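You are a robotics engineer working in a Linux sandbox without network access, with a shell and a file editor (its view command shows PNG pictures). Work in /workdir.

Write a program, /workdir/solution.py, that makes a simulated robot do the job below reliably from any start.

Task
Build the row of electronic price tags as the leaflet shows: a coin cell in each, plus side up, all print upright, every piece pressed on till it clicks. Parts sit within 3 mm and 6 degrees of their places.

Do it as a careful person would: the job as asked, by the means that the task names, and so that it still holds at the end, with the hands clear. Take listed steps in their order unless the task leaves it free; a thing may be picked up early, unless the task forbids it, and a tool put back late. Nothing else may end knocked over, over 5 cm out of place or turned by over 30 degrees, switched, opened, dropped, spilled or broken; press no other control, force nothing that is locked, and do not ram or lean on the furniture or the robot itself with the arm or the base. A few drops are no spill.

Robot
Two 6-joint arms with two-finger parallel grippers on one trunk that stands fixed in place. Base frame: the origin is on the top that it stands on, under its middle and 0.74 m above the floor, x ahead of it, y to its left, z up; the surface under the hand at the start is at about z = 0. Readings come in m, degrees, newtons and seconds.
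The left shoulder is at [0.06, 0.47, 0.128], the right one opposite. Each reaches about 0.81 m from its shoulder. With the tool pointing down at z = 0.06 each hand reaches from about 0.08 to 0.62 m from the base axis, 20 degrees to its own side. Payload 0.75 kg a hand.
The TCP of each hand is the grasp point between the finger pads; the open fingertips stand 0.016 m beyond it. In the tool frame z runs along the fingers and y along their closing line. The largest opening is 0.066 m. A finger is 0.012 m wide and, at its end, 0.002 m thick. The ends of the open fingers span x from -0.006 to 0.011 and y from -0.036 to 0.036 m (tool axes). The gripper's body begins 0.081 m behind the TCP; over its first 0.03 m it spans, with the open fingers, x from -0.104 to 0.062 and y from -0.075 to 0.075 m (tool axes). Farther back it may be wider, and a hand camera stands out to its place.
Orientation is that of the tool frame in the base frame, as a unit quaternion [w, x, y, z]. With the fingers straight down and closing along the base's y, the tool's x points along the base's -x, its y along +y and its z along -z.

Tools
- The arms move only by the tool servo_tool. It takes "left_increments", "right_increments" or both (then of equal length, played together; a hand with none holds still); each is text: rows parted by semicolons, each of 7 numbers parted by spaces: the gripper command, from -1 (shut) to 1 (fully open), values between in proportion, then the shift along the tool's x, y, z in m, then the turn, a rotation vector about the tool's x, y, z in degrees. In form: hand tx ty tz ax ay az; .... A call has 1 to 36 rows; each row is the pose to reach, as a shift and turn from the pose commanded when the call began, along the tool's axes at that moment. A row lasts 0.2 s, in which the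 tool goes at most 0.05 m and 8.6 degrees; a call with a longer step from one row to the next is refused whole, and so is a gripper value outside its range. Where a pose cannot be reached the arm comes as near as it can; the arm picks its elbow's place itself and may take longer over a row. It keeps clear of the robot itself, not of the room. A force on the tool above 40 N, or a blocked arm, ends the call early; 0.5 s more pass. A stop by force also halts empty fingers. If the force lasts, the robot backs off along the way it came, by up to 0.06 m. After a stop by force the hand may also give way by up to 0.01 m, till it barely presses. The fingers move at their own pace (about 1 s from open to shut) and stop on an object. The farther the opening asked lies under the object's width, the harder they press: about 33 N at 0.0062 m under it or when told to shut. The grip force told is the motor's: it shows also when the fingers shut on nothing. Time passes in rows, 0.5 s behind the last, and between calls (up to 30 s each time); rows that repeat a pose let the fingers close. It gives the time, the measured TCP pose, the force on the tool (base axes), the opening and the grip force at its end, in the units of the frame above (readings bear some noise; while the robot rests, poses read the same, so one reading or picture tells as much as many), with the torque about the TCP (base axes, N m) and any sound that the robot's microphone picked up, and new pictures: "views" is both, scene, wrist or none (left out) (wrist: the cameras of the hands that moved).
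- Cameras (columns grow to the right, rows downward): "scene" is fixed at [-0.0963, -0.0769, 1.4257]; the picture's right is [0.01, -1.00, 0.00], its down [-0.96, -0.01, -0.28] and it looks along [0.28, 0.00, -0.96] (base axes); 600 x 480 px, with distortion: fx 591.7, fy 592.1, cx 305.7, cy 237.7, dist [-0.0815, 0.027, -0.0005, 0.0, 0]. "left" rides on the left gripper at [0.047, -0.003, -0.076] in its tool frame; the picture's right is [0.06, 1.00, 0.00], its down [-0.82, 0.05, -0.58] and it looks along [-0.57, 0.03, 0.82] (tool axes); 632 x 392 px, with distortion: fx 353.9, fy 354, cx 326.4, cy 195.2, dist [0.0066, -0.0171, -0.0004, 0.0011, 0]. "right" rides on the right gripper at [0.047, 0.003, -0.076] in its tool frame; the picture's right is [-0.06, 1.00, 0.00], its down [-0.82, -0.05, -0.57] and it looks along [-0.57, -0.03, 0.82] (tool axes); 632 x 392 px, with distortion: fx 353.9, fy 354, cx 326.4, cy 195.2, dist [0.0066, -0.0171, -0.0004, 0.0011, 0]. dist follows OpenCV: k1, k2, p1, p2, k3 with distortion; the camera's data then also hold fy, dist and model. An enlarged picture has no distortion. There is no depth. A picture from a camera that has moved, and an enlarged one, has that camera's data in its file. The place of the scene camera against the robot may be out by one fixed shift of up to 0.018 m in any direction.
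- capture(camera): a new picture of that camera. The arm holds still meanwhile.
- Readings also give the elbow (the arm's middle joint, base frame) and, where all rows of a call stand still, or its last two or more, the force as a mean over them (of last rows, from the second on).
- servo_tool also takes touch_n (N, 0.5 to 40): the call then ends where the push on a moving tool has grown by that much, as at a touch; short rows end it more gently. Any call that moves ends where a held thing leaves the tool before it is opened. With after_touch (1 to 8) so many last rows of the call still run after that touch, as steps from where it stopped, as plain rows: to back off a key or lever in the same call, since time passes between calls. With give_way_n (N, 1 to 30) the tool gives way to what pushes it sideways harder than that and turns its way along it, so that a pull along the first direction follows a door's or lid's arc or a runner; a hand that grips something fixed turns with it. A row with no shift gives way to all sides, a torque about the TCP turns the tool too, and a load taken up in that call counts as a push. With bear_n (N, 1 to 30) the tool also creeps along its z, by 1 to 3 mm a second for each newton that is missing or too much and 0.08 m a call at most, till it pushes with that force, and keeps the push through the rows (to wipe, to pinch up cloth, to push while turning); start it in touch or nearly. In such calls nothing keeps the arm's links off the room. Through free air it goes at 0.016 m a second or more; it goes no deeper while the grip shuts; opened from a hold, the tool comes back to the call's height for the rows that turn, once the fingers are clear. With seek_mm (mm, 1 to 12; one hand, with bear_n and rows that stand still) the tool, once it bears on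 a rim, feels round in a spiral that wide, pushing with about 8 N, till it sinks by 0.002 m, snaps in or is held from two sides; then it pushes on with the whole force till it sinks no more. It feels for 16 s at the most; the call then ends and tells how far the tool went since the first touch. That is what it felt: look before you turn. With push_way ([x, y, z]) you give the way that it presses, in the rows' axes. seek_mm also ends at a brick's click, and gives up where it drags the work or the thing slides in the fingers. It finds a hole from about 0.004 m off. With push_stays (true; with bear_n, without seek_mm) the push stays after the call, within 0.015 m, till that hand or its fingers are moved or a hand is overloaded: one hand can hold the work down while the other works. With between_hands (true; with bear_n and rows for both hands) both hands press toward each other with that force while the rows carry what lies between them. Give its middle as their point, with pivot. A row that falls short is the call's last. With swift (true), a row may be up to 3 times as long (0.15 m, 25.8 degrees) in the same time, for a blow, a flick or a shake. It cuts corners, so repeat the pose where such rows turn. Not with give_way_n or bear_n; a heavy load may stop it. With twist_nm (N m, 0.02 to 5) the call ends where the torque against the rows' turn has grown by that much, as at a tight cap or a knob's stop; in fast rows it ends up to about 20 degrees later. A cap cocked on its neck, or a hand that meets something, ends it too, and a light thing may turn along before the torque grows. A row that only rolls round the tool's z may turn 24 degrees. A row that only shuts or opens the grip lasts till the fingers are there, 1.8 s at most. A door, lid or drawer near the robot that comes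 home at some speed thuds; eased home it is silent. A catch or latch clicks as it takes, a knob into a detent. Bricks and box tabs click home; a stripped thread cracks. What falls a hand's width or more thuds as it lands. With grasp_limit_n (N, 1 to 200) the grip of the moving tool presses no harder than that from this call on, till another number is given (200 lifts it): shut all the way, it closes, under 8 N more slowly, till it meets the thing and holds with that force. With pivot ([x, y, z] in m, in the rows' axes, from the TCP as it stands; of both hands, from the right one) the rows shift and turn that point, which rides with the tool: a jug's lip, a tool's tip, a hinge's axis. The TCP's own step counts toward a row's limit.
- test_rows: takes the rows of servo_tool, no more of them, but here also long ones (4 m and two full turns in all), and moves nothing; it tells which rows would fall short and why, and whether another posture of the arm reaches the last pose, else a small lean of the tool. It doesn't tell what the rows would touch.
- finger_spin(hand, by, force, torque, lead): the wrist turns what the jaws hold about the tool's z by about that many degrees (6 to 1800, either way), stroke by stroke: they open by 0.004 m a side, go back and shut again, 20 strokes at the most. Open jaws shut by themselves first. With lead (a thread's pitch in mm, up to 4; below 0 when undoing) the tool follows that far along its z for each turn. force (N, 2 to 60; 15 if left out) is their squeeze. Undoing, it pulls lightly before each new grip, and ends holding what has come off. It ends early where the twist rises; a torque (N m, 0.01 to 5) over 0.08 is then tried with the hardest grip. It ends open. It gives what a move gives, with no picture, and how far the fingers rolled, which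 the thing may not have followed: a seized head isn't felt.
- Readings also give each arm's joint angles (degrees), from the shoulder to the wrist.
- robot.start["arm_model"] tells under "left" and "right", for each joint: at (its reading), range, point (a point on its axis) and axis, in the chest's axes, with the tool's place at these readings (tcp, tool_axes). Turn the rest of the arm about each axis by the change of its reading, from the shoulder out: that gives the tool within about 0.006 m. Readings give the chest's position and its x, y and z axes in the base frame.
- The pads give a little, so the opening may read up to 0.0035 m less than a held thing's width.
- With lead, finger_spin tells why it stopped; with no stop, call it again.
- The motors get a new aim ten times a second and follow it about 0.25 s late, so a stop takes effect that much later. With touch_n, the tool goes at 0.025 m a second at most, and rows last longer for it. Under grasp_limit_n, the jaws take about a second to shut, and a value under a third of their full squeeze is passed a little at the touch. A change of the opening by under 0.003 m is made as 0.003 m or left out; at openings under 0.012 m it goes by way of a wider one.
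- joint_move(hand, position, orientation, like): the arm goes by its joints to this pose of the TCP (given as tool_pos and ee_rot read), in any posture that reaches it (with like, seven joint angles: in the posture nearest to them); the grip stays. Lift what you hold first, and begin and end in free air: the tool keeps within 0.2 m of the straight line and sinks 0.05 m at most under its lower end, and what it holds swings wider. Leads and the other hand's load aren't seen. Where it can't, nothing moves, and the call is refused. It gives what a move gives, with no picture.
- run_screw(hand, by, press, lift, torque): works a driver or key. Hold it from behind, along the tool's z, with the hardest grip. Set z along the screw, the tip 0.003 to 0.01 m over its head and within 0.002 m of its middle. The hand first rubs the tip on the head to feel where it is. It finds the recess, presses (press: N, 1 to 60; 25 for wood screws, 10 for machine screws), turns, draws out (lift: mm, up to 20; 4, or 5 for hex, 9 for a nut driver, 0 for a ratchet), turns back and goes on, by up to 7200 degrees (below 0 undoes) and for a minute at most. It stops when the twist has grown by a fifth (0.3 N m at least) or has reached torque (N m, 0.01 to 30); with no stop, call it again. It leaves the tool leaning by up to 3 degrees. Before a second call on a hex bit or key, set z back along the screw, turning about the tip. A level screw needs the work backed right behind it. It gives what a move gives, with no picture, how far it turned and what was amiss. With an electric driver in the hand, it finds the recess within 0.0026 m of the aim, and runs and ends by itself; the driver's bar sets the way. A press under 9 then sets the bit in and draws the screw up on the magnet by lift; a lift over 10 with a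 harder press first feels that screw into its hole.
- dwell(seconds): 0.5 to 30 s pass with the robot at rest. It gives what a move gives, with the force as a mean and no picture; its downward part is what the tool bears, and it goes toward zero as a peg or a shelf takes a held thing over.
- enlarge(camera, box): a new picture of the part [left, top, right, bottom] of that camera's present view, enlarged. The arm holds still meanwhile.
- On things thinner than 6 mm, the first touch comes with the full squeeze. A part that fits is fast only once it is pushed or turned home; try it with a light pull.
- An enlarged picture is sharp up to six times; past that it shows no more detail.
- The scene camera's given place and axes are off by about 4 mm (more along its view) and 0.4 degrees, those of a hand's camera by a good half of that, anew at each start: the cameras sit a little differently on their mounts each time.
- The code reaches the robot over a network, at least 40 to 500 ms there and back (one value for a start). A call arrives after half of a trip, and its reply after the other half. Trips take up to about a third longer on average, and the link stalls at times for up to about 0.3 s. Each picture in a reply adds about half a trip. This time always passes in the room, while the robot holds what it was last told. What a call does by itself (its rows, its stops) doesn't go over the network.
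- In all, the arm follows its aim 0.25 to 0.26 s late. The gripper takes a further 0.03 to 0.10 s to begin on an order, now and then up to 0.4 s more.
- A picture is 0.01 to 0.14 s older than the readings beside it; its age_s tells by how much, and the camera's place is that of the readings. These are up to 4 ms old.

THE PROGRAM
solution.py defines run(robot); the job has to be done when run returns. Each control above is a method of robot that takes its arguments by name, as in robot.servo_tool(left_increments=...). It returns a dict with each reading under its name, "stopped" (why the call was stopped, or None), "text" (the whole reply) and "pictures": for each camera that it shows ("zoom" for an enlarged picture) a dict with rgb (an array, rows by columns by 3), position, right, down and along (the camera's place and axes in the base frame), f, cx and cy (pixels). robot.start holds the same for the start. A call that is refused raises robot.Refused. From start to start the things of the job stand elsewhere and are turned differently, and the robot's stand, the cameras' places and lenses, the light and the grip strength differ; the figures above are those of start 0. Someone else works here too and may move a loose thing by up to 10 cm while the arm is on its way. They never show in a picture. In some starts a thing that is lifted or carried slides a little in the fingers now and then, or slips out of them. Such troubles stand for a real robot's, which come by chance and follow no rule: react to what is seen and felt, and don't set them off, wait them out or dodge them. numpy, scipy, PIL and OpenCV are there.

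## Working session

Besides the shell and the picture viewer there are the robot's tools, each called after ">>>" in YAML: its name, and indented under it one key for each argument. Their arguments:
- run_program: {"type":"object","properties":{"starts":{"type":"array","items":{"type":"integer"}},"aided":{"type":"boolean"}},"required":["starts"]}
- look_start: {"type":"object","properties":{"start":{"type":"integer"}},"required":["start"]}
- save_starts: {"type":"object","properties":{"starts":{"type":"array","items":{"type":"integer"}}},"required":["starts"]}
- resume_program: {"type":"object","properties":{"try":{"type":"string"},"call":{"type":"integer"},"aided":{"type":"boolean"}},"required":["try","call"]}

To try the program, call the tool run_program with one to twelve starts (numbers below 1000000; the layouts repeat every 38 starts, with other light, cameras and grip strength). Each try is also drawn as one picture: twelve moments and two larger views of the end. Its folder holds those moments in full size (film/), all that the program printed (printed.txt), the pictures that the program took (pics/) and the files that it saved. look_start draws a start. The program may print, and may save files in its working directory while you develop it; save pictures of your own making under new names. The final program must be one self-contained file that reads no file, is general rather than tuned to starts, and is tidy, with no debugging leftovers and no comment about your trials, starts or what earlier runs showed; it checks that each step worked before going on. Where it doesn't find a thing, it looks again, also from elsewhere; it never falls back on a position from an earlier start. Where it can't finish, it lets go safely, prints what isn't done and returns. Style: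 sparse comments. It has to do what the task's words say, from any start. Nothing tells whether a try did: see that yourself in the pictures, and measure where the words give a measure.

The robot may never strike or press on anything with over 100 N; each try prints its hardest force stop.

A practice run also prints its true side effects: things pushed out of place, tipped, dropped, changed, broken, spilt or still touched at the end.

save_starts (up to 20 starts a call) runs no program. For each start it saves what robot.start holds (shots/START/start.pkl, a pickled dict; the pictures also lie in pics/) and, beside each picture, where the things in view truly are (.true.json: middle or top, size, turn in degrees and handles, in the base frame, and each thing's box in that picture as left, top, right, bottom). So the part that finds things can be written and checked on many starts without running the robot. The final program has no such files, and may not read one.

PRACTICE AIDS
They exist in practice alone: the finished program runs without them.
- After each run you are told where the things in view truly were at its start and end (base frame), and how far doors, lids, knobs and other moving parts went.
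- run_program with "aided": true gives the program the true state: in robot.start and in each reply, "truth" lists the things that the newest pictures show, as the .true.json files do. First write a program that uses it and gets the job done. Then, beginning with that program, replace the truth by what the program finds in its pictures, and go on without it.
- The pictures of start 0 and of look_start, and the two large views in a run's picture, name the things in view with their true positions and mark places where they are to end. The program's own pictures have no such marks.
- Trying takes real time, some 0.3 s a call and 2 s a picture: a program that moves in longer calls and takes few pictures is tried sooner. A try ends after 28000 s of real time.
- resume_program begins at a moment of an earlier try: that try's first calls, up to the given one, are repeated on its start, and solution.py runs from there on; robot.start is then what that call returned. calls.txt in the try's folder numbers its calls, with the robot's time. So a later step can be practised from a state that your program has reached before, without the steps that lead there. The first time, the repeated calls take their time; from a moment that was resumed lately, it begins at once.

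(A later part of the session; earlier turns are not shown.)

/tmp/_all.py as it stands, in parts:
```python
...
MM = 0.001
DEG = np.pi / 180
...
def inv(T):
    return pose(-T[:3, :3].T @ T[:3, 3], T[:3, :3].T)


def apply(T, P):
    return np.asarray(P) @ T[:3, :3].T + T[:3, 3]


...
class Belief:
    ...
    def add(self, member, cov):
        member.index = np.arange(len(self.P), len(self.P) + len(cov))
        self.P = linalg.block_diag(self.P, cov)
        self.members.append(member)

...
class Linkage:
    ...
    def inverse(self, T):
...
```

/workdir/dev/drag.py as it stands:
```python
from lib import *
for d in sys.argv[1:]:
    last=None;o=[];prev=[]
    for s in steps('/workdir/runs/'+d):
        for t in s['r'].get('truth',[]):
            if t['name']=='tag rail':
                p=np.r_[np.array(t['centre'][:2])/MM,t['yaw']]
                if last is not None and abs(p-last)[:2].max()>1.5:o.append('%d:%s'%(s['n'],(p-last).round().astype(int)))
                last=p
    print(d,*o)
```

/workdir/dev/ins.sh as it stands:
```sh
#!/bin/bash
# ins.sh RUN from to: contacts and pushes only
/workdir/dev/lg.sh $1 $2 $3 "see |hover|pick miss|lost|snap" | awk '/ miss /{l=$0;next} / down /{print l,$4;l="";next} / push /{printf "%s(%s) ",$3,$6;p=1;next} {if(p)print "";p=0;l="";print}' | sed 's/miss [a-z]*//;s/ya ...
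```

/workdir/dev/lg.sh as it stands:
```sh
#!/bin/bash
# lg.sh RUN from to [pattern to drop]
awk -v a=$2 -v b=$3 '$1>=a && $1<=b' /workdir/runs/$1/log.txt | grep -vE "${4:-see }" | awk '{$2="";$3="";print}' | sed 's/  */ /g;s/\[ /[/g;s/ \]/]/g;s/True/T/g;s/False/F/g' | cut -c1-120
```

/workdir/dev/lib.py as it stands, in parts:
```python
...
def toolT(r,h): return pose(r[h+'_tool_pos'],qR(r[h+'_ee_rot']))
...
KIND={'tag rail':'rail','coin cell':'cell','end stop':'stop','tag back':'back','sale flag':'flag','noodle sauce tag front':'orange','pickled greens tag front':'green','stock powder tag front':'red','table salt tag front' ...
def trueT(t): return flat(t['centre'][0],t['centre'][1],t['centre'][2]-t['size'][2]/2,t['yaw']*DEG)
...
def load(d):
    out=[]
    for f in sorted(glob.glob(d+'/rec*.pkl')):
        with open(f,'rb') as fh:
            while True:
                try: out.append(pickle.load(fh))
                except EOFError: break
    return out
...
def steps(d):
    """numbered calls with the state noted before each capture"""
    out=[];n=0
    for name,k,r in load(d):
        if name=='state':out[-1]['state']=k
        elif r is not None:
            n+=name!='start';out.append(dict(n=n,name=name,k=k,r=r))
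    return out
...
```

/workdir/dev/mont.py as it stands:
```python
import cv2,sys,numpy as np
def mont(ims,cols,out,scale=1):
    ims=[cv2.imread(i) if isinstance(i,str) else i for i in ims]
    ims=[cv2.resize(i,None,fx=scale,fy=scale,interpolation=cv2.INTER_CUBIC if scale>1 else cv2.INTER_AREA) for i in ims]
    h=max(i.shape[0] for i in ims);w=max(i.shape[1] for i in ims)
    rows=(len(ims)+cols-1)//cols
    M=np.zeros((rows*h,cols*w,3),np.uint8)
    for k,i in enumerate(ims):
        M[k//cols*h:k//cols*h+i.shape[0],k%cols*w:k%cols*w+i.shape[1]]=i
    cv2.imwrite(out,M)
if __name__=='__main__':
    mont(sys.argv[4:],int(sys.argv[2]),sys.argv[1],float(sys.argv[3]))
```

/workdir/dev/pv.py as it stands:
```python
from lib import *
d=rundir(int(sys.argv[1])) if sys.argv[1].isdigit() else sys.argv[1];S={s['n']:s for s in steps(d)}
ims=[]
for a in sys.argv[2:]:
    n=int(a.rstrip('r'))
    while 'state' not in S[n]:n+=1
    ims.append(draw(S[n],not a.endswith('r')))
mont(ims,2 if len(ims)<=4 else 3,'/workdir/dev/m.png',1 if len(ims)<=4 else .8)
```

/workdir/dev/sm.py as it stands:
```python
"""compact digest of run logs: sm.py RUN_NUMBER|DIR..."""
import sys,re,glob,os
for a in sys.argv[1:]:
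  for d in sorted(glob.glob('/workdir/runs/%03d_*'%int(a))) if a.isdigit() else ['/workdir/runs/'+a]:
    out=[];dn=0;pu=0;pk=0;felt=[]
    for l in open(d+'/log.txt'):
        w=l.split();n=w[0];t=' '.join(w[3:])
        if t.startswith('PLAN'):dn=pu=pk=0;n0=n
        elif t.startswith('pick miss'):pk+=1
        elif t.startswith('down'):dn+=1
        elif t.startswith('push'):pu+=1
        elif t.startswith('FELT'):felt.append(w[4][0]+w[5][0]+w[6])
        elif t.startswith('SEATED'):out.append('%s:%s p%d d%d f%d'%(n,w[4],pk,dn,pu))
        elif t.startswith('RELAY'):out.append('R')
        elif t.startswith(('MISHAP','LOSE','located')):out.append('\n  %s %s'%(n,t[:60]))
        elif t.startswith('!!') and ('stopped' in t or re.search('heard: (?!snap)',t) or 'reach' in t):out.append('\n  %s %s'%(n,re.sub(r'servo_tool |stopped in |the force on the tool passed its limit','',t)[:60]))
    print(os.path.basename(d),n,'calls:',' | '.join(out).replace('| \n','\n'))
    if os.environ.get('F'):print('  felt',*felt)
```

```bash
cd /workdir; cat dev/mock.py; cat dev/rp.py
```

```text
"""Kinematic stand-in for smoke tests: python3 mock.py START [slip prob] [move prob]"""
import sys,os,pickle,json,glob,time,numpy as np
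os.makedirs('/tmp/mock',exist_ok=True);os.chdir('/tmp/mock')
exec(compile(open('/workdir/solution.py').read(),'/workdir/solution.py','exec'))
KN={'tag rail':'rail','coin cell':'cell','end stop':'stop','tag back':'back','sale flag':'flag','noodle sauce tag front':'orange','pickled greens tag front':'green','stock powder tag front':'red','table salt tag front':'black','cell stand':'stand'}
class Mock:
    class Refused(Exception):pass
    def __init__(s,n,slip,move):
        s.rng=np.random.default_rng(n);s.slip,s.move=slip,move;st=pickle.load(open(f'/workdir/shots/{n%38}/start.pkl','rb'));tr={}
        for f in glob.glob(f'/workdir/shots/{n%38}/pics/*.true.json'):
            for t in json.load(open(f))['things']:tr[t['name'],tuple(t['centre'])]=t
        tT=lambda t:flat(*t['centre'][:2],t['foot_top_z'][0],t['yaw']*DEG)
        s.o=[dict(name=t['name'],k=KN[t['name']],T=tT(t),on=None,fix=False) for t in tr.values() if t['name'] in KN and t['name']!='cell stand']
        c=[o['T'] for o in s.o if o['k']=='cell'];T=c[0].copy();T[:3,3]=np.mean([x[:3,3] for x in c],0)*(1,1,0);s.o.append(dict(name='cell stand',k='stand',T=T,on=None,fix=True))
        s.rail=[o for o in s.o if o['k']=='rail'][0];s.bg=[(Shape([box(-220,220,-50,50,0,3,'mat')]),raised(s.rail['T'],-.003))]
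        x=max(o['T'][0,3] for o in s.o)+.09;s.bg.append((Shape([box(0,5,-440,440,0,265,'paper')]),pose((x,0,0),ry(.4))))
        s.t=0;s.a={};s.pic=st['pictures']
        for h in('left','right'):
            k=Linkage(st,h);T=pose(st[h+'_tool_pos'],Rotation.from_quat(np.roll(st[h+'_ee_rot'],-1)).as_matrix());p=st['pictures'][h]
            s.a[h]=dict(k=k,cmd=T,q=k.inverse(T),e=s.rng.normal(size=6)*Arm.OFFSET*.8,gap=.066,held=None,m=inv(T)@pose(p['position'],Rotation.from_matrix(np.c_[p['right'],p['down'],p['along']]).as_matrix()),dm=twist(s.rng.normal(size=6)*np.repeat([.001,.003],3)))
        s.start={**st,**s.reply(),'pictures':st['pictures'],'truth':s.truth()}
    def truth(s):return [dict(name=o['name'],centre=list(s.W(o)[:3,3]),foot_top_z=[s.W(o)[2,3]],yaw=yaw_of(s.W(o))/DEG,tilt=0) for o in s.o]
    def tool(s,a):return a['k'].forward(a['q']+a['e'])
    def W(s,o):return o['T'] if o['on'] is None else s.tool(o['on'])@o['T']
    def reply(s,stopped=None,text=''):
        r=dict(time_s=s.t,stopped=stopped,text=text,pictures={})
        for h,a in s.a.items():
            T=a['k'].forward(a['q']);r.update({h+'_tool_pos':list(T[:3,3]),h+'_ee_rot':list(np.roll(Rotation.from_matrix(T[:3,:3]).as_quat(),1)),h+'_finger_gap':a['gap'],h+'_joint angles':[0]*7,h+'_force':[0,0,0],h+'_mean force':[0,0,0]})
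        return r
    def seat(s,o):
        R=s.rail['T'];k=o['k'];B=[b['T'] for b in s.o if b['k']=='back' and b['fix']]
        S=[b@flat(RING_X*MM,0,CELL_SEAT*MM) for b in B] if k=='cell' else [b@flat(0,0,FRONT_SEAT*MM) for b in B] if k in FRONTS else [R@flat(x*MM,0,.004,y) for x in dict(back=TAG_X,stop=STOP_X,flag=[0]).get(k,[]) for y in(0,np.pi)]
        for T in S:
            d=offset(T,s.W(o))
            if abs(d[:2]).max()<.0011 and (abs(d[5])<.1 or k=='cell'):return T
    def support(s,o):
        T=s.seat(o)
        if T is not None:return T[2,3]+.001*(not o['fix'] and o['k']!='cell')
        if o['fix']:return o['T'][2,3]
        P=apply(s.W(o),np.r_[SHAPES[o['k']].corners*.6,np.zeros((1,3))]);z=0
        for sh,T in s.bg[:1]+[(SHAPES[b['k']],b['T']) for b in s.o if b is not o and b['on'] is None and(b['fix'] or b['k']=='rail')]:
            if (np.abs(apply(inv(T),P))[:,:2]<sh.size[:2]/2).all(1).any():z=max(z,T[2,3]+(.006 if o['k']=='cell' and sh is SHAPES['back'] else sh.size[2]))
        return z
    def settle(s,o):
        T=s.W(o);o['on']=None;o['T']=T;o['T']=flat(*T[:2,3],s.support(o),yaw_of(T));o['fix']=o['k']=='cell' and s.seat(o) is not None
    def joint_move(s,hand,position,orientation,like=None):
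        a=s.a[hand];a['cmd']=pose(position,Rotation.from_quat(np.roll(orientation,-1)).as_matrix());a['q']=a['k'].inverse(a['cmd']);s.t+=3;return s.reply()
    def servo_tool(s,**kw):
        h='left' if 'left_increments' in kw else 'right';a=s.a[h];rows=np.array([r.split() for r in kw[h+'_increments'].split(';')],float);text='';stop=None
        assert len(rows)<=36 and np.isfinite(rows).all();last=base=a['cmd'];q0=a['q']
        for r in rows:
            T=base@twist(r[1:]*np.repeat([1,DEG],3));d=offset(last,T);assert norm(d[:3])<.05 and norm(d[3:])<8.6*DEG;last=T;s.t+=.2
            if a['held'] and not a['held']['fix'] and norm(d[:3])>.01 and s.rng.random()<s.slip/10:
                o=a['held'];a['held']=None;o['T']=o['T']@flat(*s.rng.normal(size=2)*.01,0,s.rng.normal()*.4);s.settle(o);stop='left the tool';print('mock: slip',o['k']);break
            a['cmd']=T;q=a['k'].inverse(T);c=q+np.array([0,.2,.55,0,-.1,0])*DEG+np.eye(6)[1]*1.9*DEG*norm((a['k'].chain(q)[1][3]-a['k'].shoulder)[:2])+s.rng.normal(size=6)*.04*DEG;a['q']=np.clip(a['q'],c-Arm.FRICTION,c+Arm.FRICTION)
        s.t+=.7;want=(rows[0,0]+1)*.033;tip=apply(s.tool(a),TIP);o=a['held'];deep=-tip[2]
        if o and not o['fix']:
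            q1=a['q'];T0=s.tool(dict(a,q=q0))
            if norm((T0-s.tool(a))[:3,3])<.03 and len(rows)==8 and (rows[-1]==rows[-3]).all():a['q']=q0
            z=s.support(o);a['q']=q1;deep=z-s.W(o)[2,3]
        elif o:deep=o['T'][2,3]+.006-tip[2]
        elif a['gap']>.03:deep+=.004*any(b['k']=='stand' and (np.abs(apply(inv(b['T']),tip))[:2]<(.1,.02)).all() for b in s.o)
        elif a['gap']<.01:
            for b in s.o:
                if b['k'] not in('rail','stand') and (np.abs(apply(inv(b['T']),tip))[:2]<SHAPES[b['k']].size[:2]/2).all():
                    d=b['T'][2,3]+(.006 if b['k']=='back' else SHAPES[b['k']].size[2])-tip[2]
                    if d>deep:deep,o=d,b
        if deep>0:
            tq=a['k'].jacobian(a['q'])[:3].T@s.tool(a)[2,:3];F=deep/(tq@(tq/Arm.STIFFNESS));T=raised(s.tool(a),deep)
            if F>3:T0=s.tool(dict(a,q=q0));T0[2,3]=T[2,3];T=T0
            a['q']=a['k'].inverse(T)-a['e']
            if o and o['k']!='cell' and not o['fix'] and F>14 and s.seat(o) is not None:o['T']=s.seat(o);o['on']=None;o['fix']=True;text='heard: snap'
        if a['held'] and want>a['gap']+.002:
            if not a['held']['fix']:s.settle(a['held'])
            a['held']=None
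        if not a['held']:
            for o in s.o if want<a['gap'] else():
                sz=SHAPES[o['k']].size;p=apply(inv(o['T']),tip)
                if not o['fix'] and o['k']!='rail' and(np.abs(p[:2])<sz[:2]/2).all() and p[2]<sz[2] and want<sz[1]<a['gap']:
                    G=inv(s.tool(a))@o['T'];G[1,3]=0;o['T']=G;o['on']=a;a['held']=o;want=sz[1]-.001
            a['gap']=want
        if stop:a['cmd']=a['k'].forward(a['q'])
        if not a['held'] and len(rows)>5 and s.rng.random()<s.move:
            for o in s.o:
                if not o['fix'] and o['on'] is None and o['k'] not in('rail','cell') and norm(o['T'][:2,3]-tip[:2])<.03:
                    o['T']=o['T']@flat(*s.rng.uniform(-.07,.07,2),0,s.rng.normal()*.5);s.settle(o);print('mock: moved',o['k'])
        return s.reply(stop,text)
    def capture(s,camera):
        s.t+=.3
        if camera=='scene':return dict(text='',pictures={},truth=s.truth())
        a=s.a[camera];p=s.pic[camera];C=s.tool(a)@a['m']@a['dm'];f=p['f'];K=2;v,u=(np.mgrid[:392*K,:632*K].astype('f4')+.5)/K-.5
        rays=np.stack([(u-p['cx'])/f,(v-p['cy'])/f,u*0+1],-1)@C[:3,:3].T.astype('f4');eye=C[:3,3];depth=np.where(rays[...,2]<-.01,-eye[2]/rays[...,2],9)
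        im=(COLOUR['wood'].astype('f4')*(1+.05*np.sin((eye[0]+rays[...,0]*depth)*200))[...,None]).astype('f4')
        for sh,T in s.bg+[(SHAPES[o['k']],s.W(o)) for o in s.o]:
            Q=apply(inv(C)@T,np.r_[sh.corners,sh.corners+EZ*sh.size[2]] if sh.size[2]<.1 else sh.points)
            if Q[:,2].max()<.02:continue
            uv=(Q[:,:2]/np.maximum(Q[:,2:],.01)*f+(p['cx'],p['cy']))*K;lo,hi=np.clip([uv.min(0)-4,uv.max(0)+4],0,(632*K,392*K)).astype(int);w=np.s_[lo[1]:hi[1],lo[0]:hi[0]]
            if not depth[w].size:continue
            d,c=sh.cast(apply(inv(T),eye),rays[w].reshape(-1,3)@T[:3,:3]);d=d.reshape(depth[w].shape);m=d<depth[w];depth[w][m]=d[m];c=np.maximum(c,-160*c);im[w][m]=c.reshape(*d.shape,3)[m]
        im=cv2.resize(im,(632,392),interpolation=cv2.INTER_AREA)
        for o in finger_outlines(a['gap']):
            Q=apply(inv(a['m']@a['dm']),o);cv2.fillPoly(im,[np.int32(Q[:,:2]/Q[:,2:]*f+(p['cx'],p['cy']))],(25,25,25))
        im=(cv2.GaussianBlur(im,(0,0),.6)+s.rng.normal(size=im.shape)*2).clip(0,255).astype('u1')
        return dict(text='',truth=s.truth(),pictures={camera:dict(rgb=im,f=f,cx=p['cx'],cy=p['cy'])})
m=Mock(int(sys.argv[1]),*(list(map(float,sys.argv[2:]))+[0,0])[:2]);t0=time.time();run(m)
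print('mock: seated',sum(o['fix'] for o in m.o)-1,'of',len(m.o)-2,'sim',round(m.t),'real',round(time.time()-t0))
"""offline replay of the survey: rp.py RUN_DIR..."""
from lib import *
import lib
verbose=sys.argv[1]=='-v'
if verbose:lib.trace=lambda *a:print(*[show(x) if isinstance(x,np.ndarray) and x.shape==(6,) else x for x in a])
ims=[]
for d in sys.argv[1+verbose:]:
    t0=time.time();L=load(d)
    class R:start={**L[0][2],'pictures':{c:pic(L[0][2],c) for c in L[0][2]['pictures']}}
    j=Job(R);shots=[]
    for v in [v for v in views(d) if v.T[2,3]>.2][:14]:
        a=j.arms[v.hand=='right'];a.note(v.last);v.set_mount(a.mount);shots.append((a,v.last,v));j.take_in(a,v,[k for k in PARTS if k!='cell'])
    j.weed();j.map_out(shots);tr=truths(d);out=[];err=[];used=[]
    for t in tr:
        k=KIND[t['name']];c=[x for x in j.things if x.kind in family(k)];T=trueT(t)
        x=min(c,key=lambda x:norm(x.pose[:2,3]-T[:2,3]),default=None)
        if x is None or norm(x.pose[:2,3]-T[:2,3])>.025:out.append('MISS %s %s'%(k,t['centre'][:2]));continue
        used.append(x);dy=wrap(yaw_of(x.pose)-yaw_of(T));dy=wrap(2*dy)/2 if k in('stop','rail','stand') else dy
        err.append((norm(x.pose[:2,3]-T[:2,3])/MM,abs(dy)/DEG))
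        if x.kind!=k or abs(dy)>8*DEG:out.append('WRONG %s as %s %d'%(k,x.kind,dy/DEG))
        if k=='rail':out.append('rail %s'%show(np.r_[x.pose[:3,3]-T[:3,3],0,0,dy])[[0,1,2,5]].round(1))
    out+=['GHOST %s %s %.2f'%(x.kind,x.pose[:3,3].round(2),x.merit) for x in j.things if x not in used and x.kind!='stand']
    print(d[-12:],'%ds'%(time.time()-t0),'err',np.mean(err,0).round(1),np.max(err,0).round(1),'minmerit %.2f'%min(x.merit for x in used if x.kind in PARTS and x.kind!='cell'),*out,flush=True)
    im=np.repeat(j.room.bare[...,None]*np.uint8(160),3,2);im[cells_of(np.c_[j.room.front,MAP_Y])]=(0,0,255)
    for y in j.room.sides:im[:,cells_of(np.array([0,y]))[1]]=(0,255,255)
    for x in j.things:
        P=apply(x.pose,x.shape.corners);cv2.polylines(im,[np.int32(cells_of(P))[::-1].T.copy()],1,(255,255,0))
    cv2.imwrite('/tmp/map_%s.png'%d.split('/')[-1],im[::-1,::-1])
```

View /workdir/start0/pics/000_scene.png

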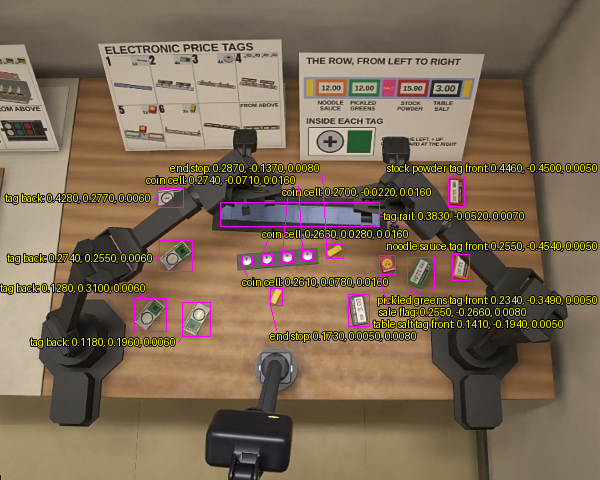

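```bash
cd /workdir/dev; python3 sm.py 18 19 20 21 | cut -c1-400; grep -h "left the tool\|slip" ../runs/0{18,19,20,21}*/log.txt | cut -c1-250
```

```text
 322  540 p112 !! servo_tool stopped in row 3 (left hand): the held thing left the tool; the commanded pose is now the measured one stopped in row 3 (left hand): the held thing left the tool; the commanded pose is now the measured one
 322  540 p112 MISHAP the part slippedTraceback (most recent call last):
  File "/workdir/dev/sm.py", line 17, in <module>
    print(os.path.basename(d),n,'calls:',' | '.join(out).replace('| \n','\n'))
                              ^
NameError: name 'n' is not defined. Did you mean: 'dn'?
```

```bash
cd /workdir/dev; python3 - <<'E'
from lib import *
S=steps('../runs/021_start24')
for s in S:
    r=s['r']
    if 325<=s['n']<=372:
        h='left' if 'left' in str(s['k'])[:30] else 'right'
        if s['name']!='capture':print(s['n'],s['name'][:5],h,round(r['time_s'],1),np.array(r[h+'_tool_pos']),r[h+'_finger_gap'],r[h+'_grasp_force'],r['stopped'])
E
```

```text
325 servo left 547.0 [ 0.23 -0.05  0.29] 0.0659 0.0 None
327 servo left 555.2 [0.2  0.15 0.24] 0.0659 0.0 None
328 servo left 556.0 [0.2  0.15 0.24] 0.0659 0.0 None
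330 servo left 560.7 [0.36 0.35 0.36] 0.0659 0.0 None
332 servo left 564.7 [0.44 0.15 0.36] 0.0659 0.1 None
334 servo left 568.5 [0.15 0.07 0.3 ] 0.0659 0.1 None
336 servo left 571.4 [0.17 0.17 0.3 ] 0.0659 0.0 None
338 servo left 578.7 [0.31 0.25 0.3 ] 0.0659 0.1 None
340 servo left 584.1 [0.28 0.21 0.3 ] 0.0659 0.0 None
342 servo left 587.6 [0.45 0.37 0.36] 0.0659 0.1 None
344 servo left 593.3 [0.27 0.47 0.25] 0.0659 0.1 None
345 servo right 599.4 [ 0.41 -0.35  0.37] 0.0658 0.0 None
347 servo right 603.0 [ 0.38 -0.08  0.37] 0.0658 0.1 None
349 servo right 607.0 [ 0.21 -0.07  0.31] 0.0658 0.1 None
351 servo right 609.7 [ 0.23 -0.2   0.31] 0.0658 0.1 None
353 servo right 617.0 [ 0.36 -0.3   0.3 ] 0.0658 0.1 None
355 servo right 622.7 [ 0.25 -0.21  0.31] 0.0658 0.1 None
357 servo right 626.1 [ 0.45 -0.35  0.37] 0.0658 0.0 None
359 servo right 633.9 [ 0.29 -0.46  0.26] 0.0658 0.1 None
360 servo left 640.6 [ 0.21 -0.02  0.08] 0.036 0.1 None
362 servo left 645.7 [0.12 0.12 0.23] 0.036 0.1 None
363 servo left 647.0 [0.12 0.12 0.23] 0.0659 0.0 None
365 servo left 653.5 [ 0.25 -0.02  0.28] 0.0659 0.2 None
366 servo left 654.4 [ 0.25 -0.02  0.28] 0.0659 0.1 None
368 servo left 659.8 [0.35 0.35 0.36] 0.0659 0.0 None
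370 servo left 663.5 [0.48 0.18 0.36] 0.0659 0.1 None
372 servo left 667.7 [0.13 0.06 0.3 ] 0.0659 0.0 None
```

```bash
cd /workdir/dev; python3 sm.py 20 21 | cut -c1-330 | head -30; ./lg.sh 021_start24 306 326 xxx; python3 pv.py ../runs/021_start24 318r 323r 326r 361r
```

```text
020_start0 514 calls: 
  32 located rail [ 0.385 -0.055 0. ] 0.83 
  32 located stand [0.267 0.006 0. ] 0.84 | 64:back p3 d1 f2 | 93:back p3 d1 f1 | R | 146:back p3 d1 f3 | R | 202:back p3 d1 f1 
  270 MISHAP a cell part didn't go home 
  287 MISHAP a grasp missed | 339:cell p3 d5 f0 | 385:cell p4 d4 f0 
  488 MISHAP a cell part didn't go home 
  490 LOSE cell [ 0.381 -0.1 0.012] 
  497 MISHAP a part wasn't where it had been seen | R 
  505 MISHAP a grasp missed | R 
  514 MISHAP a grasp missed
020_start24 394 calls: 
  32 located rail [0.369 0.05 0. ] 0.78 
  32 located stand [ 0.214 -0.011 0. ] 0.9 
  38 !! row 9 (left hand):  at 43 N (the readings are from after  | 67:back p5 d1 f4 | 98:back p3 d1 f3 | 132:back p3 d1 f3 | R | 189:back p4 d1 f2 
  288 MISHAP a cell part didn't go home 
  292 LOSE cell [ 0.38 -0.073 0.005] 
  299 MISHAP a part wasn't where it had been seen | 333:cell p5 d1 f0 
  381 !! row 9 (left hand):  at 41 N (the readings are from after  
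  384 !! row 3 (left hand):  at 40 N (the readings are from after  
  386 !! row 3 (left hand):  at 49 N (the readings are from after  
  386 MISHAP the arm was held up | R
021_start0 757 calls: 
  32 located rail [ 0.386 -0.053 0. ] 0.82 
  32 located stand [0.271 0.007 0. ] 0.84 | 62:back p3 d1 f1 | 91:back p3 d1 f1 | R | 146:back p3 d1 f3 | R | 204:back p4 d1 f1 | 240:cell p6 d1 f0 | 278:cell p5 d2 f0 | 309:cell p4 d1 f0 | 349:cell p7 d1 f0 | 382:black p4 d1 f1 
  466 !! row 4 (right hand):  at 40 N (the readings are from after 
  472 MISHAP a red part didn't go home | 519:red p4 d2 f1 | 563:green p6 d1 f3 | R | 634:orange p6 d1 f1 | 678:flag p3 d3 f4 | 725:stop p3 d3 f8 | 757:stop p3 d1 f2
021_start24 367 calls: 
  32 located rail [0.372 0.052 0. ] 0.77 
  32 located stand [ 0.217 -0.008 0. ] 0.87 | 68:back p3 d1 f3 | 108:back p4 d2 f3 | 143:back p4 d1 f2 | R | 205:back p4 d1 f2 | 246:cell p7 d1 f0 | 273:cell p3 d1 f0 | 303:cell p3 d1 f0 
  322 !! row 3 (left hand): the held thing left the tool; the comm 
306 see cell 0.93 82 [0.4 1.3 -1.9 5.3 0.3 0.2] 4
306 see stand 0.79 550 [-0.7 0.1 0.5 -0.8 -0. -0.] 6
306 pick miss cell [-0. -3.2 48.6 -0.5 0.2 -0.4]
308 see cell 0.88 82 [0.2 0.2 -1.2 1. -0.2 0.5] 1
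308 see stand 0.79 472 [-0.6 0.2 0.2 -0.9 0.3 0.1] 8
308 pick miss cell [0.3 0.5 19.8 -0.1 -0.2 -0.2]
311 see cell 0.96 83 [0.3 0.9 -1.8 2.2 -0.3 0.2] 3
311 see stand 0.87 293 [-0.9 0.5 -1.2 -0.4 -1. -0.1] 7
311 FELT left cell 1.0 [48.3 -3.1 -77.4]
314 see cell 0.92 83 [0. 0.8 -0.9 2.2 -0.1 0.3] 2
314 see stand 0.84 332 [-0.8 -0.2 1. -0.8 0.1 0.1] 9
314 pick miss cell [-3.3 -0.5 -4. -0.4 0.2 0.]
317 see cell 0.93 82 [-0.1 0.1 -0.9 1.4 -0.1 0.2] 1
317 see stand 0.83 338 [-0.3 -0.2 0.9 -0.7 0.3 0.1] 5
317 pick miss cell [-0.1 1.5 -2. -0.1 0. -0.1]
320 see cell 0.9 82 [0.1 0.3 -0.8 1.2 -0.3 0.2] 1
320 see stand 0.82 353 [-0.4 -0.1 0.5 -0.5 0. 0.1] 3
320 pick miss cell [-0.7 0.4 0.4 0.1 -0.1 0.1]
321 shut 0.0228
322 !! servo_tool stopped in row 3 (left hand): the held thing left the tool; the commanded pose is now the measured one
322 MISHAP the part slipped
323 LOSE cell [0.21 -0.029 0.058]
```

View /workdir/dev/m.png

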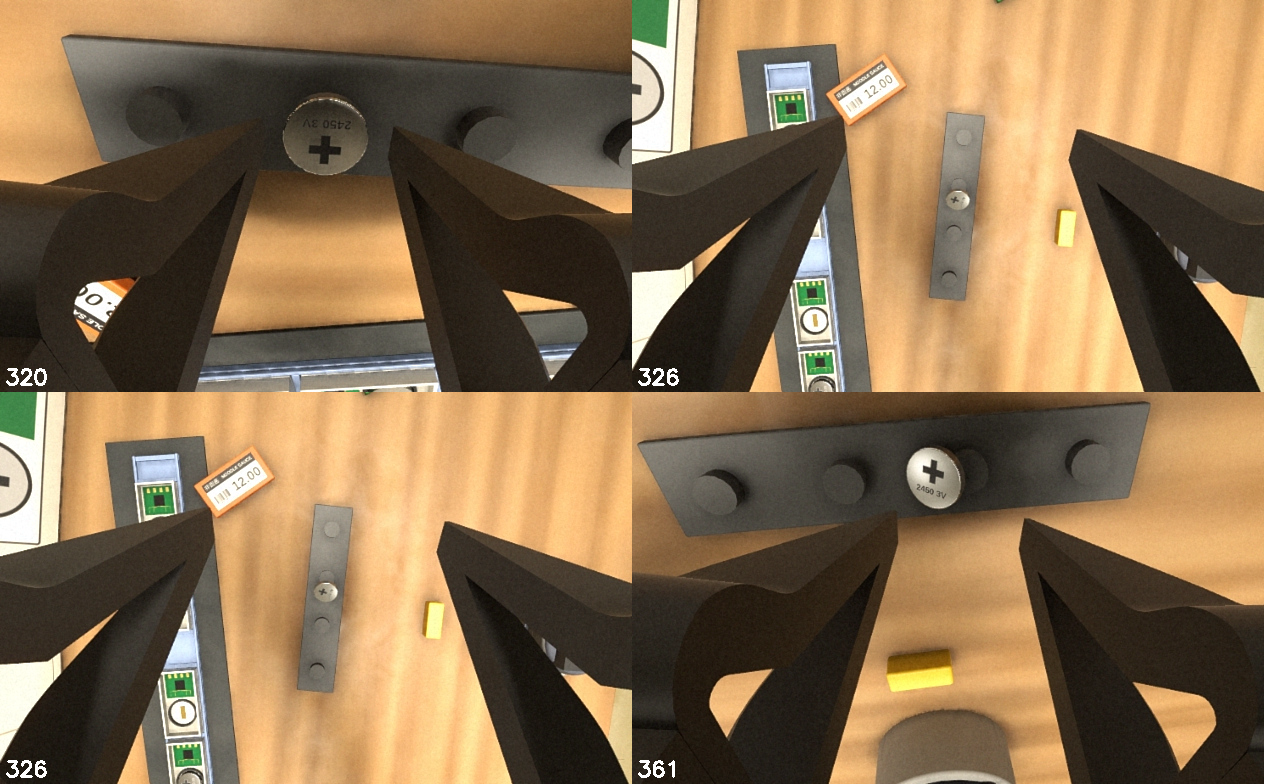

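```bash
cd /workdir/dev; for r in 020_start0 020_start24 021_start0 021_start24; do echo $r; grep -E -B1 "shut 0.02|shut 0.00" ../runs/$r/log.txt | grep -v "^--" | awk '{$2="";$3="";printf "%s ",$0} /shut/{print ""}' | sed 's/  */ /g' | cut -c1-100; done; python3 - <<'E'
from lib import *
S=steps('../runs/021_start24')
for s in S:
    r=s['r']
    if s['n'] in(321,322):print(r['text'][:900])
E
```

```text
020_start0
218 pick miss cell [-0.8 -0.1 -0.1 0.2 0.1 -0.1] 219 shut 0.0229 
285 pick miss cell [-0.5 0.2 -0.4 0.2 -0. -0.2] 286 shut 0.0068 
297 pick miss cell [ 1.1 -0.3 -0.2 -0.3 -0. -0.2] 298 shut 0.0229 
352 pick miss cell [-0.7 -0.3 0.2 0. -0.2 0.1] 353 shut 0.0229 
399 pick miss cell [-0.5 0.2 -0.5 -0.2 -0.1 0.1] 400 shut 0.0229 
020_start24
202 pick miss cell [ 0.1 -0.6 0.5 -0.1 0.1 0. ] 203 shut 0.0228 
315 pick miss cell [-1.2 1.2 0.4 0.1 0. 0.1] 316 shut 0.0228 
342 pick miss cell [-1.1 0.6 -0.3 -0.1 -0.1 -0.1] 343 shut 0.0228 
021_start0
224 pick miss cell [ 1. -0.2 -0.8 -0.2 -0.3 -0.2] 225 shut 0.0229 
257 pick miss cell [-0.7 0.8 0. 0.2 0.1 -0.1] 258 shut 0.0229 
293 pick miss cell [-0.6 0.3 -0.6 -0.1 0.1 0. ] 294 shut 0.0229 
333 pick miss cell [ 0.6 -0.3 0. -0.1 -0.1 -0. ] 334 shut 0.0229 
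021_start24
228 pick miss cell [-1.9 0.2 -0.5 0.1 0.1 -0. ] 229 shut 0.0228 
257 pick miss cell [ 1.5 -0.8 0.5 0.3 0.1 -0.2] 258 shut 0.0228 
285 pick miss cell [-0. 1. 0.1 -0.2 -0.2 0.2] 286 shut 0.0228 
320 pick miss cell [-0.7 0.4 0.4 0.1 -0.1 0.1] 321 shut 0.0228 
time_s: 538.8
left_tool_pos: [0.2214, -0.0272, 0.0339]
left_ee_rot: [-0.024, 0.013, 1.0, 0.009]
left_force: [-3.1, 8.5, 0.0]
left_mean force: [-1.97, 7.06, -0.32]
left_wrist_torque: [-0.03, -0.1, -0.03]
left_finger_gap: 0.0228
left_grasp_force: 33.2
left_joint angles: [71.1, 40.7, 0.0, 65.4, 2.4, 75.8, 69.1]
left_elbow: [0.1381, 0.242, 0.3169]
right_tool_pos: [0.2872, -0.464, 0.2557]
right_ee_rot: [0.023, -0.001, 1.0, 0.013]
right_force: [-0.6, -0.7, -0.3]
right_mean force: [-0.21, 0.1, 0.12]
right_wrist_torque: [-0.02, -0.03, 0.0]
right_finger_gap: 0.0288
right_grasp_force: 0.0
right_joint angles: [0.2, -26.4, 0.0, 110.3, 1.5, 93.5, 0.2]
right_elbow: [-0.02, -0.4702, 0.4229]
left joints allow a turn about the tool's z of: [240.0, -100.0]
chest position: [-0.0, -0.0001, 0.1279]
chest axes: [[1.0, 0.0, 0.0], [0.0, 1.0, 0.0], [0.0, 0.0, 1.0]]
time_s: 540.3
left_tool_pos: [0.2205, -0.0255, 0.0661]
left_ee_rot: [-0.025, 0.014, 1.0, 0.011]
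left_force: [0.1, 1.8, -0.6]
left_wrist_torque: [0.03, -0.06, 0.03]
left_finger_gap: 0.0
left_grasp_force: 26.0
left_joint angles: [71.2, 38.7, 0.0, 62.8, 2.4, 80.7, 69.1]
left_elbow: [0.136, 0.2481, 0.325]
right_tool_pos: [0.2872, -0.464, 0.2557]
right_ee_rot: [0.023, -0.001, 1.0, 0.013]
right_force: [0.4, 0.4, 0.1]
right_wrist_torque: [0.02, -0.02, 0.03]
right_finger_gap: 0.0288
right_grasp_force: 0.0
right_joint angles: [0.2, -26.4, 0.0, 110.3, 1.5, 93.5, 0.2]
right_elbow: [-0.02, -0.4702, 0.4229]
left joints allow a turn about the tool's z of: [240.0, -100.0]
chest position: [-0.0, -0.0001, 0.1279]
chest axes: [[1.0, 0.0, 0.0], [0.0, 1.0, 0.0], [0.0, 0.0, 1.0]]
stopped in row 3 (left hand): the held thing left the tool; the commanded pose is now the measured one
```

```bash
cd /workdir/dev; python3 - <<'E'
from lib import *
import json
seen=set()
for f in glob.glob('/workdir/shots/*/pics/*.true.json')[:60]:
    for t in json.load(open(f))['things']:
        if t['name'] not in seen: seen.add(t['name']);print({k:v for k,v in t.items() if k!='box'})
S=steps('../runs/021_start0')
tr={}
for s in S[-60:]:
    for t in s['r'].get('truth',[]):
        if t['name']=='tag rail':R=trueT(t)
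for s in S[-20:]:
    if 'truth' in s['r']:
        rl=[t for t in s['r']['truth'] if t['name']=='tag rail']
        if rl:print(s['n'],[(KIND[t['name']],*(apply(inv(trueT(rl[0])),t['centre'])/MM).round(1)) for t in s['r']['truth'] if KIND.get(t['name']) not in (None,'rail')][:9]);break
E
```

```text
{'name': 'tag rail', 'centre': [0.117, 0.003, 0.004], 'size': [0.398, 0.045, 0.007], 'yaw': -92.0, 'tilt': 0, 'foot_top_z': [0.0, 0.007]}
{'name': 'coin cell', 'centre': [0.203, 0.135, 0.016], 'size': [0.024, 0.024, 0.005], 'yaw': -89.0, 'tilt': 0, 'foot_top_z': [0.013, 0.018]}
{'name': 'end stop', 'centre': [0.431, 0.05, 0.008], 'size': [0.016, 0.038, 0.016], 'yaw': -82.0, 'tilt': 0, 'foot_top_z': [0.0, 0.016]}
{'name': 'tag back', 'centre': [0.312, 0.304, 0.006], 'size': [0.072, 0.038, 0.011], 'yaw': -74.0, 'tilt': 0, 'foot_top_z': [0.0, 0.011]}
{'name': 'noodle sauce tag front', 'centre': [0.433, -0.056, 0.005], 'size': [0.072, 0.038, 0.009], 'yaw': -115.0, 'tilt': 0, 'foot_top_z': [0.0, 0.009]}
{'name': 'pickled greens tag front', 'centre': [0.231, -0.246, 0.005], 'size': [0.072, 0.038, 0.009], 'yaw': 175.0, 'tilt': 0, 'foot_top_z': [0.0, 0.009]}
{'name': 'sale flag', 'centre': [0.285, -0.369, 0.008], 'size': [0.03, 0.038, 0.016], 'yaw': 99.0, 'tilt': 0, 'foot_top_z': [0.0, 0.016]}
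{'name': 'stock powder tag front', 'centre': [0.426, -0.218, 0.005], 'size': [0.072, 0.038, 0.009], 'yaw': 83.0, 'tilt': 0, 'foot_top_z': [0.0, 0.009]}
{'name': 'table salt tag front', 'centre': [0.413, -0.341, 0.005], 'size': [0.072, 0.038, 0.009], 'yaw': 26.0, 'tilt': 0, 'foot_top_z': [0.0, 0.009]}
{'name': 'price tag chart', 'centre': [0.647, -0.252, 0.133], 'size': [0.42, 0.193, 0.265], 'yaw': -89.0, 'tilt': 0, 'foot_top_z': [0.0, 0.265]}
{'name': 'rubber mat', 'centre': [0.333, 0.018, 0.002], 'size': [0.44, 0.1, 0.003], 'yaw': -92.0, 'tilt': 0, 'foot_top_z': [0.0, 0.003]}
{'name': 'cell stand', 'centre': [0.238, -0.003, 0.007], 'size': [0.2, 0.04, 0.013], 'yaw': -98.0, 'tilt': 0, 'foot_top_z': [0.0, 0.013]}
740 [('cell', np.float64(-146.2), np.float64(0.3), np.float64(9.5)), ('cell', np.float64(46.0), np.float64(0.4), np.float64(9.5)), ('cell', np.float64(123.2), np.float64(-0.6), np.float64(9.5)), ('cell', np.float64(-68.1), np.float64(0.4), np.float64(9.5)), ('stop', np.float64(-63.3), np.float64(-205.6), np.float64(37.5)), ('back', np.float64(-134.2), np.float64(1.0), np.float64(9.5)), ('orange', np.float64(-134.2), np.float64(1.0), np.float64(17.5)), ('back', np.float64(57.1), np.float64(-0.0), np.float64(9.5)), ('green', np.float64(-57.1), np.float64(1.0), np.float64(17.5))]
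```

```bash
cd /workdir/dev; python3 drag.py ../runs/021_start0 | cut -c1-200; ./ins.sh 021_start0 395 472 | head -40; echo; ./ins.sh 021_start0 648 725 | head -50
```

```text
../runs/021_start0 510:[0 2 0] 554:[2 0 0] 657:[ 0 -7  0] 669:[ 0 -2  0]
396 held [-1.2 0.2 0.2 -0.6 0.1 0.4]
409  [0.3 0.3 4.6 0.4 1.4 -0.4] T T true -6.0 0.8 0 y 0 t 2 0.56
15(15.61]) 20(20.95]) 25(25.65]) 30(28.53]) 419  [-4. 1. 4.2 0.3 1.2 0.2] T F true -9.0 0.7 1 y 0 t 1 0.0
426  [-3.7 1.4 3.2 0.4 1. -0.3] T F true -7.0 0.8 1 y 0 t 2 0.0
431  [-1.9 1.4 3.5 0.4 0.7 0.1] T T true -5.0 0.8 1 y 0 t 1 0.0
438  [-3. 0.7 3.1 0.2 1.4 -0.] T F true -7.0 0.8 1 y 0 t 1 0.0
443  [-0.9 -0.1 1.5 -0.1 2.3 -0.3] T T true -5.0 -0.2 0 y 0 t 2 0.94
15(17.47]) 20(21.3]) 25(27.01]) 30(30.55]) 455  [-1. 2.1 2.2 0.7 1.3 -0.2] T T true -4.1 1.9 1 y 0 t 1 0.01
460  [-1. 0. 1.4 0.1 1.8 0.3] T F true -4.0 -0.1 0 y 1 t 2 0.94
15(18.93]) 20(23.42]) 25(28.54]) 30(30.22]) 35(35.22]) 
466 !! servo_tool stopped in row 4 (right hand): the force on the tool passed its limit at 40 N (the readings are from a
40([1.9) 
472 MISHAP a red part didn't go home

648 held [-1.3 0.2 -0.6 -0.7 -0.9 -0.3]
658  [1.7 0.3 1.8 -0.2 -0.6 0.3] T F true -4.0 -0.1 3 y 1 t 1 0.28
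665  [-4.6 0.7 2.7 -0.1 0.2 0.1] T T true -5.0 0.8 3 y 0 t 2 0.0
670  [1.2 -0.4 1.3 -0.1 -0.7 -0.] T T true 1.0 -1.0 1 y 0 t 3 0.7
15(15.66]) 20(21.58]) 25(24.31]) 30(25.62]) 
678 SEATED flag
678 PLAN stop [0.287 -0.139 -0.] 0.185 right 0.0
686 FELT right stop 0.5 [46.9 4.5 -77.3]
690 shut 0.0369
692 held [0.1 0.1 -1.7 0.4 0.9 0.1]
702  [0.8 -0.8 0.2 -0.2 0.1 -0.2] F T true 2.2 -2.5 2 y -1 t 4 0.89
15(17.65]) 20(24.75]) 25(29.23]) 30(32.38]) 712  [-0.9 -2.6 1.2 -0.2 0. -0.2] T T true 0.3 -1.3 3 y 0 t 5 0.01
717  [-1.5 -0.4 -1. -0.2 0.5 -0.1] F T true -0.7 -0.4 1 y 0 t 4 0.47
15(19.22]) 20(22.47]) 25(25.09]) 30(27.88]) 
725 SEATED stop
725 PLAN stop [0.174 0.005 -0.001] -0.185 left 0.0
```

```bash
cd /workdir/dev; ./lg.sh 021_start0 692 718 xxx | grep -E "see|lost" | head -40; python3 pv.py ../runs/021_start0 655 658 699 702
```

```text
692 see stop 0.69 74 [0.1 -1.1 -1.2 -0.3 0.5 0.] 1
694 see stop 0.64 75 [-0.2 -0.3 -1.4 -1.6 -6.6 0.6] 22
694 see stop 0.72 74 [-0.3 -0.3 -1.7 -1.3 -7.1 0.4] 33
694 lost stop 0.72 74
694 see black 0.78 126 [2.4 -0.1 0.4 -0.5 -0.3 -0.2] 1
694 see rail 0.86 503 [0.8 -0.6 1.6 1.9 0.4 -0.1] 4
697 see stop 0.84 77 [-0.4 -0.4 0.1 -2.6 -0.6 1.2] 2
697 see black 0.92 225 [1. 0. 0.4 0.7 -0. 0.] 1
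697 see rail 0.74 153 [0.6 -2. -12. -2.1 -3.5 0.6] 1
699 see stop 0.57 70 [-0.5 0.3 -0.7 -0.3 0.6 0.] 1
699 see black 0.91 239 [-0. -0.2 -0.4 -0.2 0.1 0.] 0
699 see rail 0.77 140 [0.6 -2.9 -16.6 -2.8 -4.9 0.8] 2
702 see stop 0.42 48 [-0. -0.4 0.2 1.4 0.4 -1.3] 2
702 see stop 0.46 54 [-1. 0.1 -1. 2.6 2.1 -1.9] 3
702 lost stop 0.46 54
702 see black 0.93 266 [0. -0.2 -0.3 -0.5 0.1 -0.] 0
702 see rail 0.6 156 [0.3 2.6 13.8 3.1 4.2 -0.7] 3
709 see stop 0.55 76 [-0.2 -0.3 -0.5 -2.7 -0.4 0.8] 2
709 see stop 0.78 73 [0.3 -0.8 0.8 0.1 -0.2 -0.2] 3
709 lost stop 0.78 73
709 see black 0.92 243 [-0.9 -1.4 -0.8 -0.7 0.6 -0.1] 3
709 see rail 0.73 142 [1.2 -1.2 -11.1 -1.1 -3.7 0.4] 3
712 see stop 0.6 73 [-0.3 -0.2 -0.7 0.9 -0.5 -0.7] 1
712 see black 0.92 260 [0.6 -0.3 -0.1 -0.2 0.1 -0.1] 1
712 see rail 0.65 179 [0.6 -1.7 -15. -1.6 -4.5 0.5] 2
714 see stop 0.83 75 [0.3 0.2 0.6 -0.5 -0.2 0.3] 1
714 see black 0.91 248 [-0. 0.2 0.2 0.3 -0. -0.] 0
714 see rail 0.73 146 [0.5 -1.8 -11.9 -2.1 -3.6 0.5] 1
717 see stop 0.35 49 [-1. 0.3 -1.5 1.3 0.8 -0.8] 2
717 see stop 0.48 60 [1.5 -1.2 0.4 -5.1 -5.3 3.9] 29
717 lost stop 0.48 60
717 see black 0.91 266 [-0.4 -1.4 -0.4 0.1 0.1 -0.3] 3
717 see rail 0.68 147 [0.5 -2.2 -18.1 -2.3 -5.5 0.6] 2
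```

View /workdir/dev/m.png

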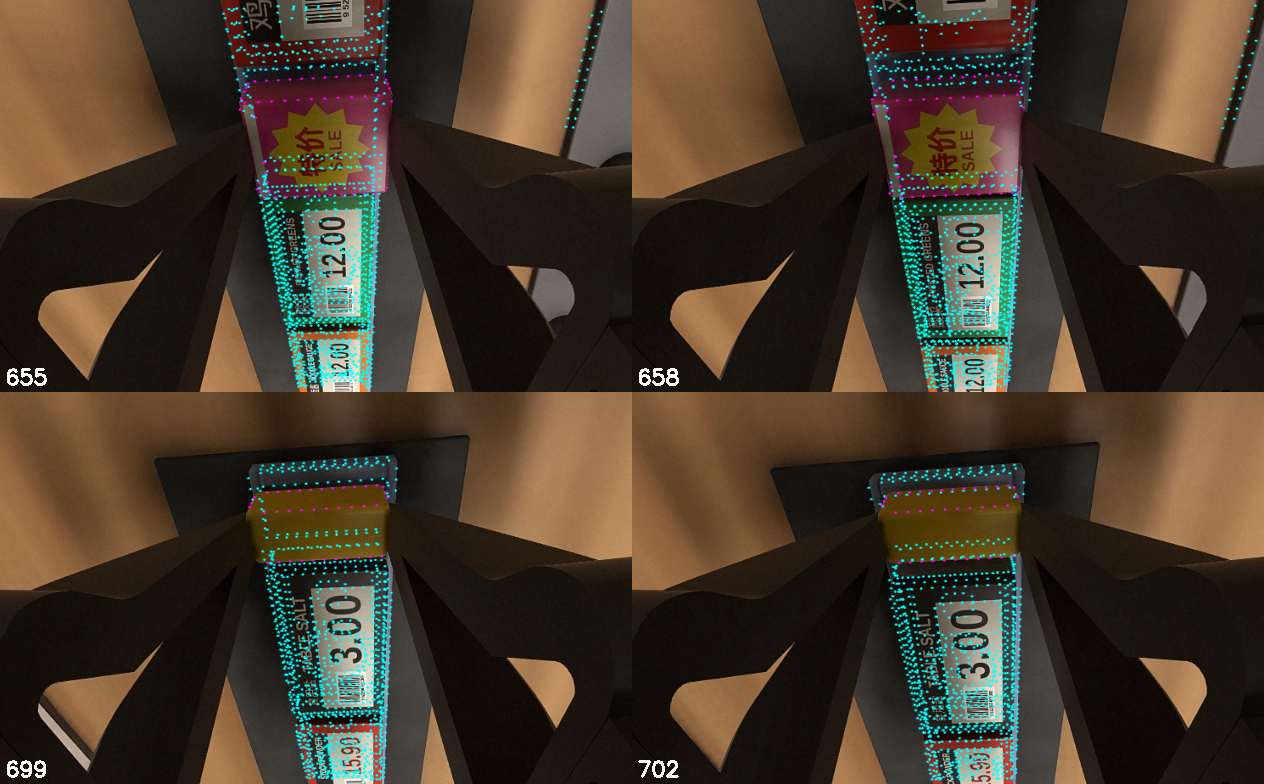

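```bash
cd /workdir/dev; python3 - <<'E'
from lib import *
S=steps('../runs/021_start0')
k=Linkage(S[0]['r'],'right')
cur=None
for s in S:
    r=s['r']
    if 652<=s['n']<=671:
        if s['name']=='capture':
            print('   ',s['n'],[(KIND[t['name']],t['centre'],t['tilt']) for t in r['truth'] if KIND.get(t['name']) in('flag','rail')])
        else:
            h='left' if 'left' in str(s['k'])[:30] else 'right';k=Linkage(S[0]['r'],h)
            rows=np.array([x.split() for x in s['k'][h+'_increments'].split(';')],float)
            print(s['n'],h[0],(np.array(r[h+'_tool_pos'])/MM).round(1),(k.inverse(toolT(r,h))/DEG).round(2),'cmd',(toolT(r,h)[:3,:3]@rows[-1,1:4]/MM).round(1),r[h+'_force'])
E
```

```text
652 r [378.1 -54.6  51.1] [ 51.86  36.37  69.86   1.94  71.1  -36.85] cmd [  0.   -0.5 -10.6] [0.1, -0.1, 1.0]
    653 [('rail', [0.381, -0.057, 0.007], 0), ('flag', [0.379, -0.056, 0.035], 2)]
654 r [377.7 -55.6  42.1] [ 51.83  37.39  69.79   1.95  71.07 -37.  ] cmd [ 0.2 -0.1 -9.1] [-5.8, -7.2, -0.6]
    655 [('rail', [0.381, -0.057, 0.007], 0), ('flag', [0.379, -0.057, 0.027], 1)]
656 r [380.  -57.   34.1] [ 51.82  38.23  69.86   1.15  70.5  -37.42] cmd [-0.2 -0.2 -7.1] [-2.7, -3.6, -0.2]
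657 r [380.1 -57.6  33.6] [ 51.86  38.28  69.86   0.92  70.58 -36.98] cmd [ -3.1  -6.5 -10.9] [2.0, 2.5, 6.6]
    658 [('rail', [0.381, -0.064, 0.006], 0), ('flag', [0.381, -0.06, 0.018], 1)]
659 r [379.7 -59.2  33.7] [ 51.85  38.23  69.94   0.73  70.93 -36.43] cmd [ 3.1  5.1 17.3] [2.8, 3.3, -1.4]
    660 [('rail', [0.381, -0.064, 0.007], 0), ('flag', [0.381, -0.061, 0.018], 1)]
661 r [381.8 -58.7  34.9] [ 52.01  37.99  70.13  -0.12  70.27 -35.84] cmd [-0.2 -0.1  0. ] [7.0, 7.7, -0.6]
    662 [('rail', [0.381, -0.064, 0.007], 0), ('flag', [0.383, -0.061, 0.02], 1)]
663 r [380.7 -56.9  33.9] [ 52.18  37.71  70.87   0.02  69.11 -36.13] cmd [-0.1  0.4 -6.4] [4.1, 4.2, 1.8]
664 r [380.4 -57.3  33.8] [ 52.26  37.71  70.87  -0.21  69.24 -35.89] cmd [ -3.   -5.7 -11.5] [1.2, 1.1, 5.7]
    665 [('rail', [0.381, -0.064, 0.006], 0), ('flag', [0.382, -0.059, 0.018], 2)]
666 r [378.1 -63.8  35.7] [ 52.3   36.65  72.41  -0.99  69.35 -35.75] cmd [ 2.3  0.1 17.7] [-0.9, -2.4, -3.0]
    667 [('rail', [0.381, -0.065, 0.007], 0), ('flag', [0.38, -0.066, 0.02], 2)]
668 r [379.2 -64.5  34. ] [ 52.31  36.59  72.86  -1.42  68.66 -35.17] cmd [-0.3 -0.9 -6.5] [2.3, 1.2, 2.3]
669 r [378.5 -65.4  32. ] [ 52.38  36.69  73.09  -1.63  68.6  -35.1 ] cmd [ -4.1  -7.1 -10.8] [-0.9, -1.8, 3.4]
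    670 [('rail', [0.381, -0.067, 0.007], 0), ('flag', [0.38, -0.068, 0.017], 3)]
671 r [378.5 -65.6  31. ] [ 52.37  36.73  73.22  -1.63  68.43 -34.86] cmd [ -4.4  -6.3 -16.7] [4.7, 5.9, 16.5]
```

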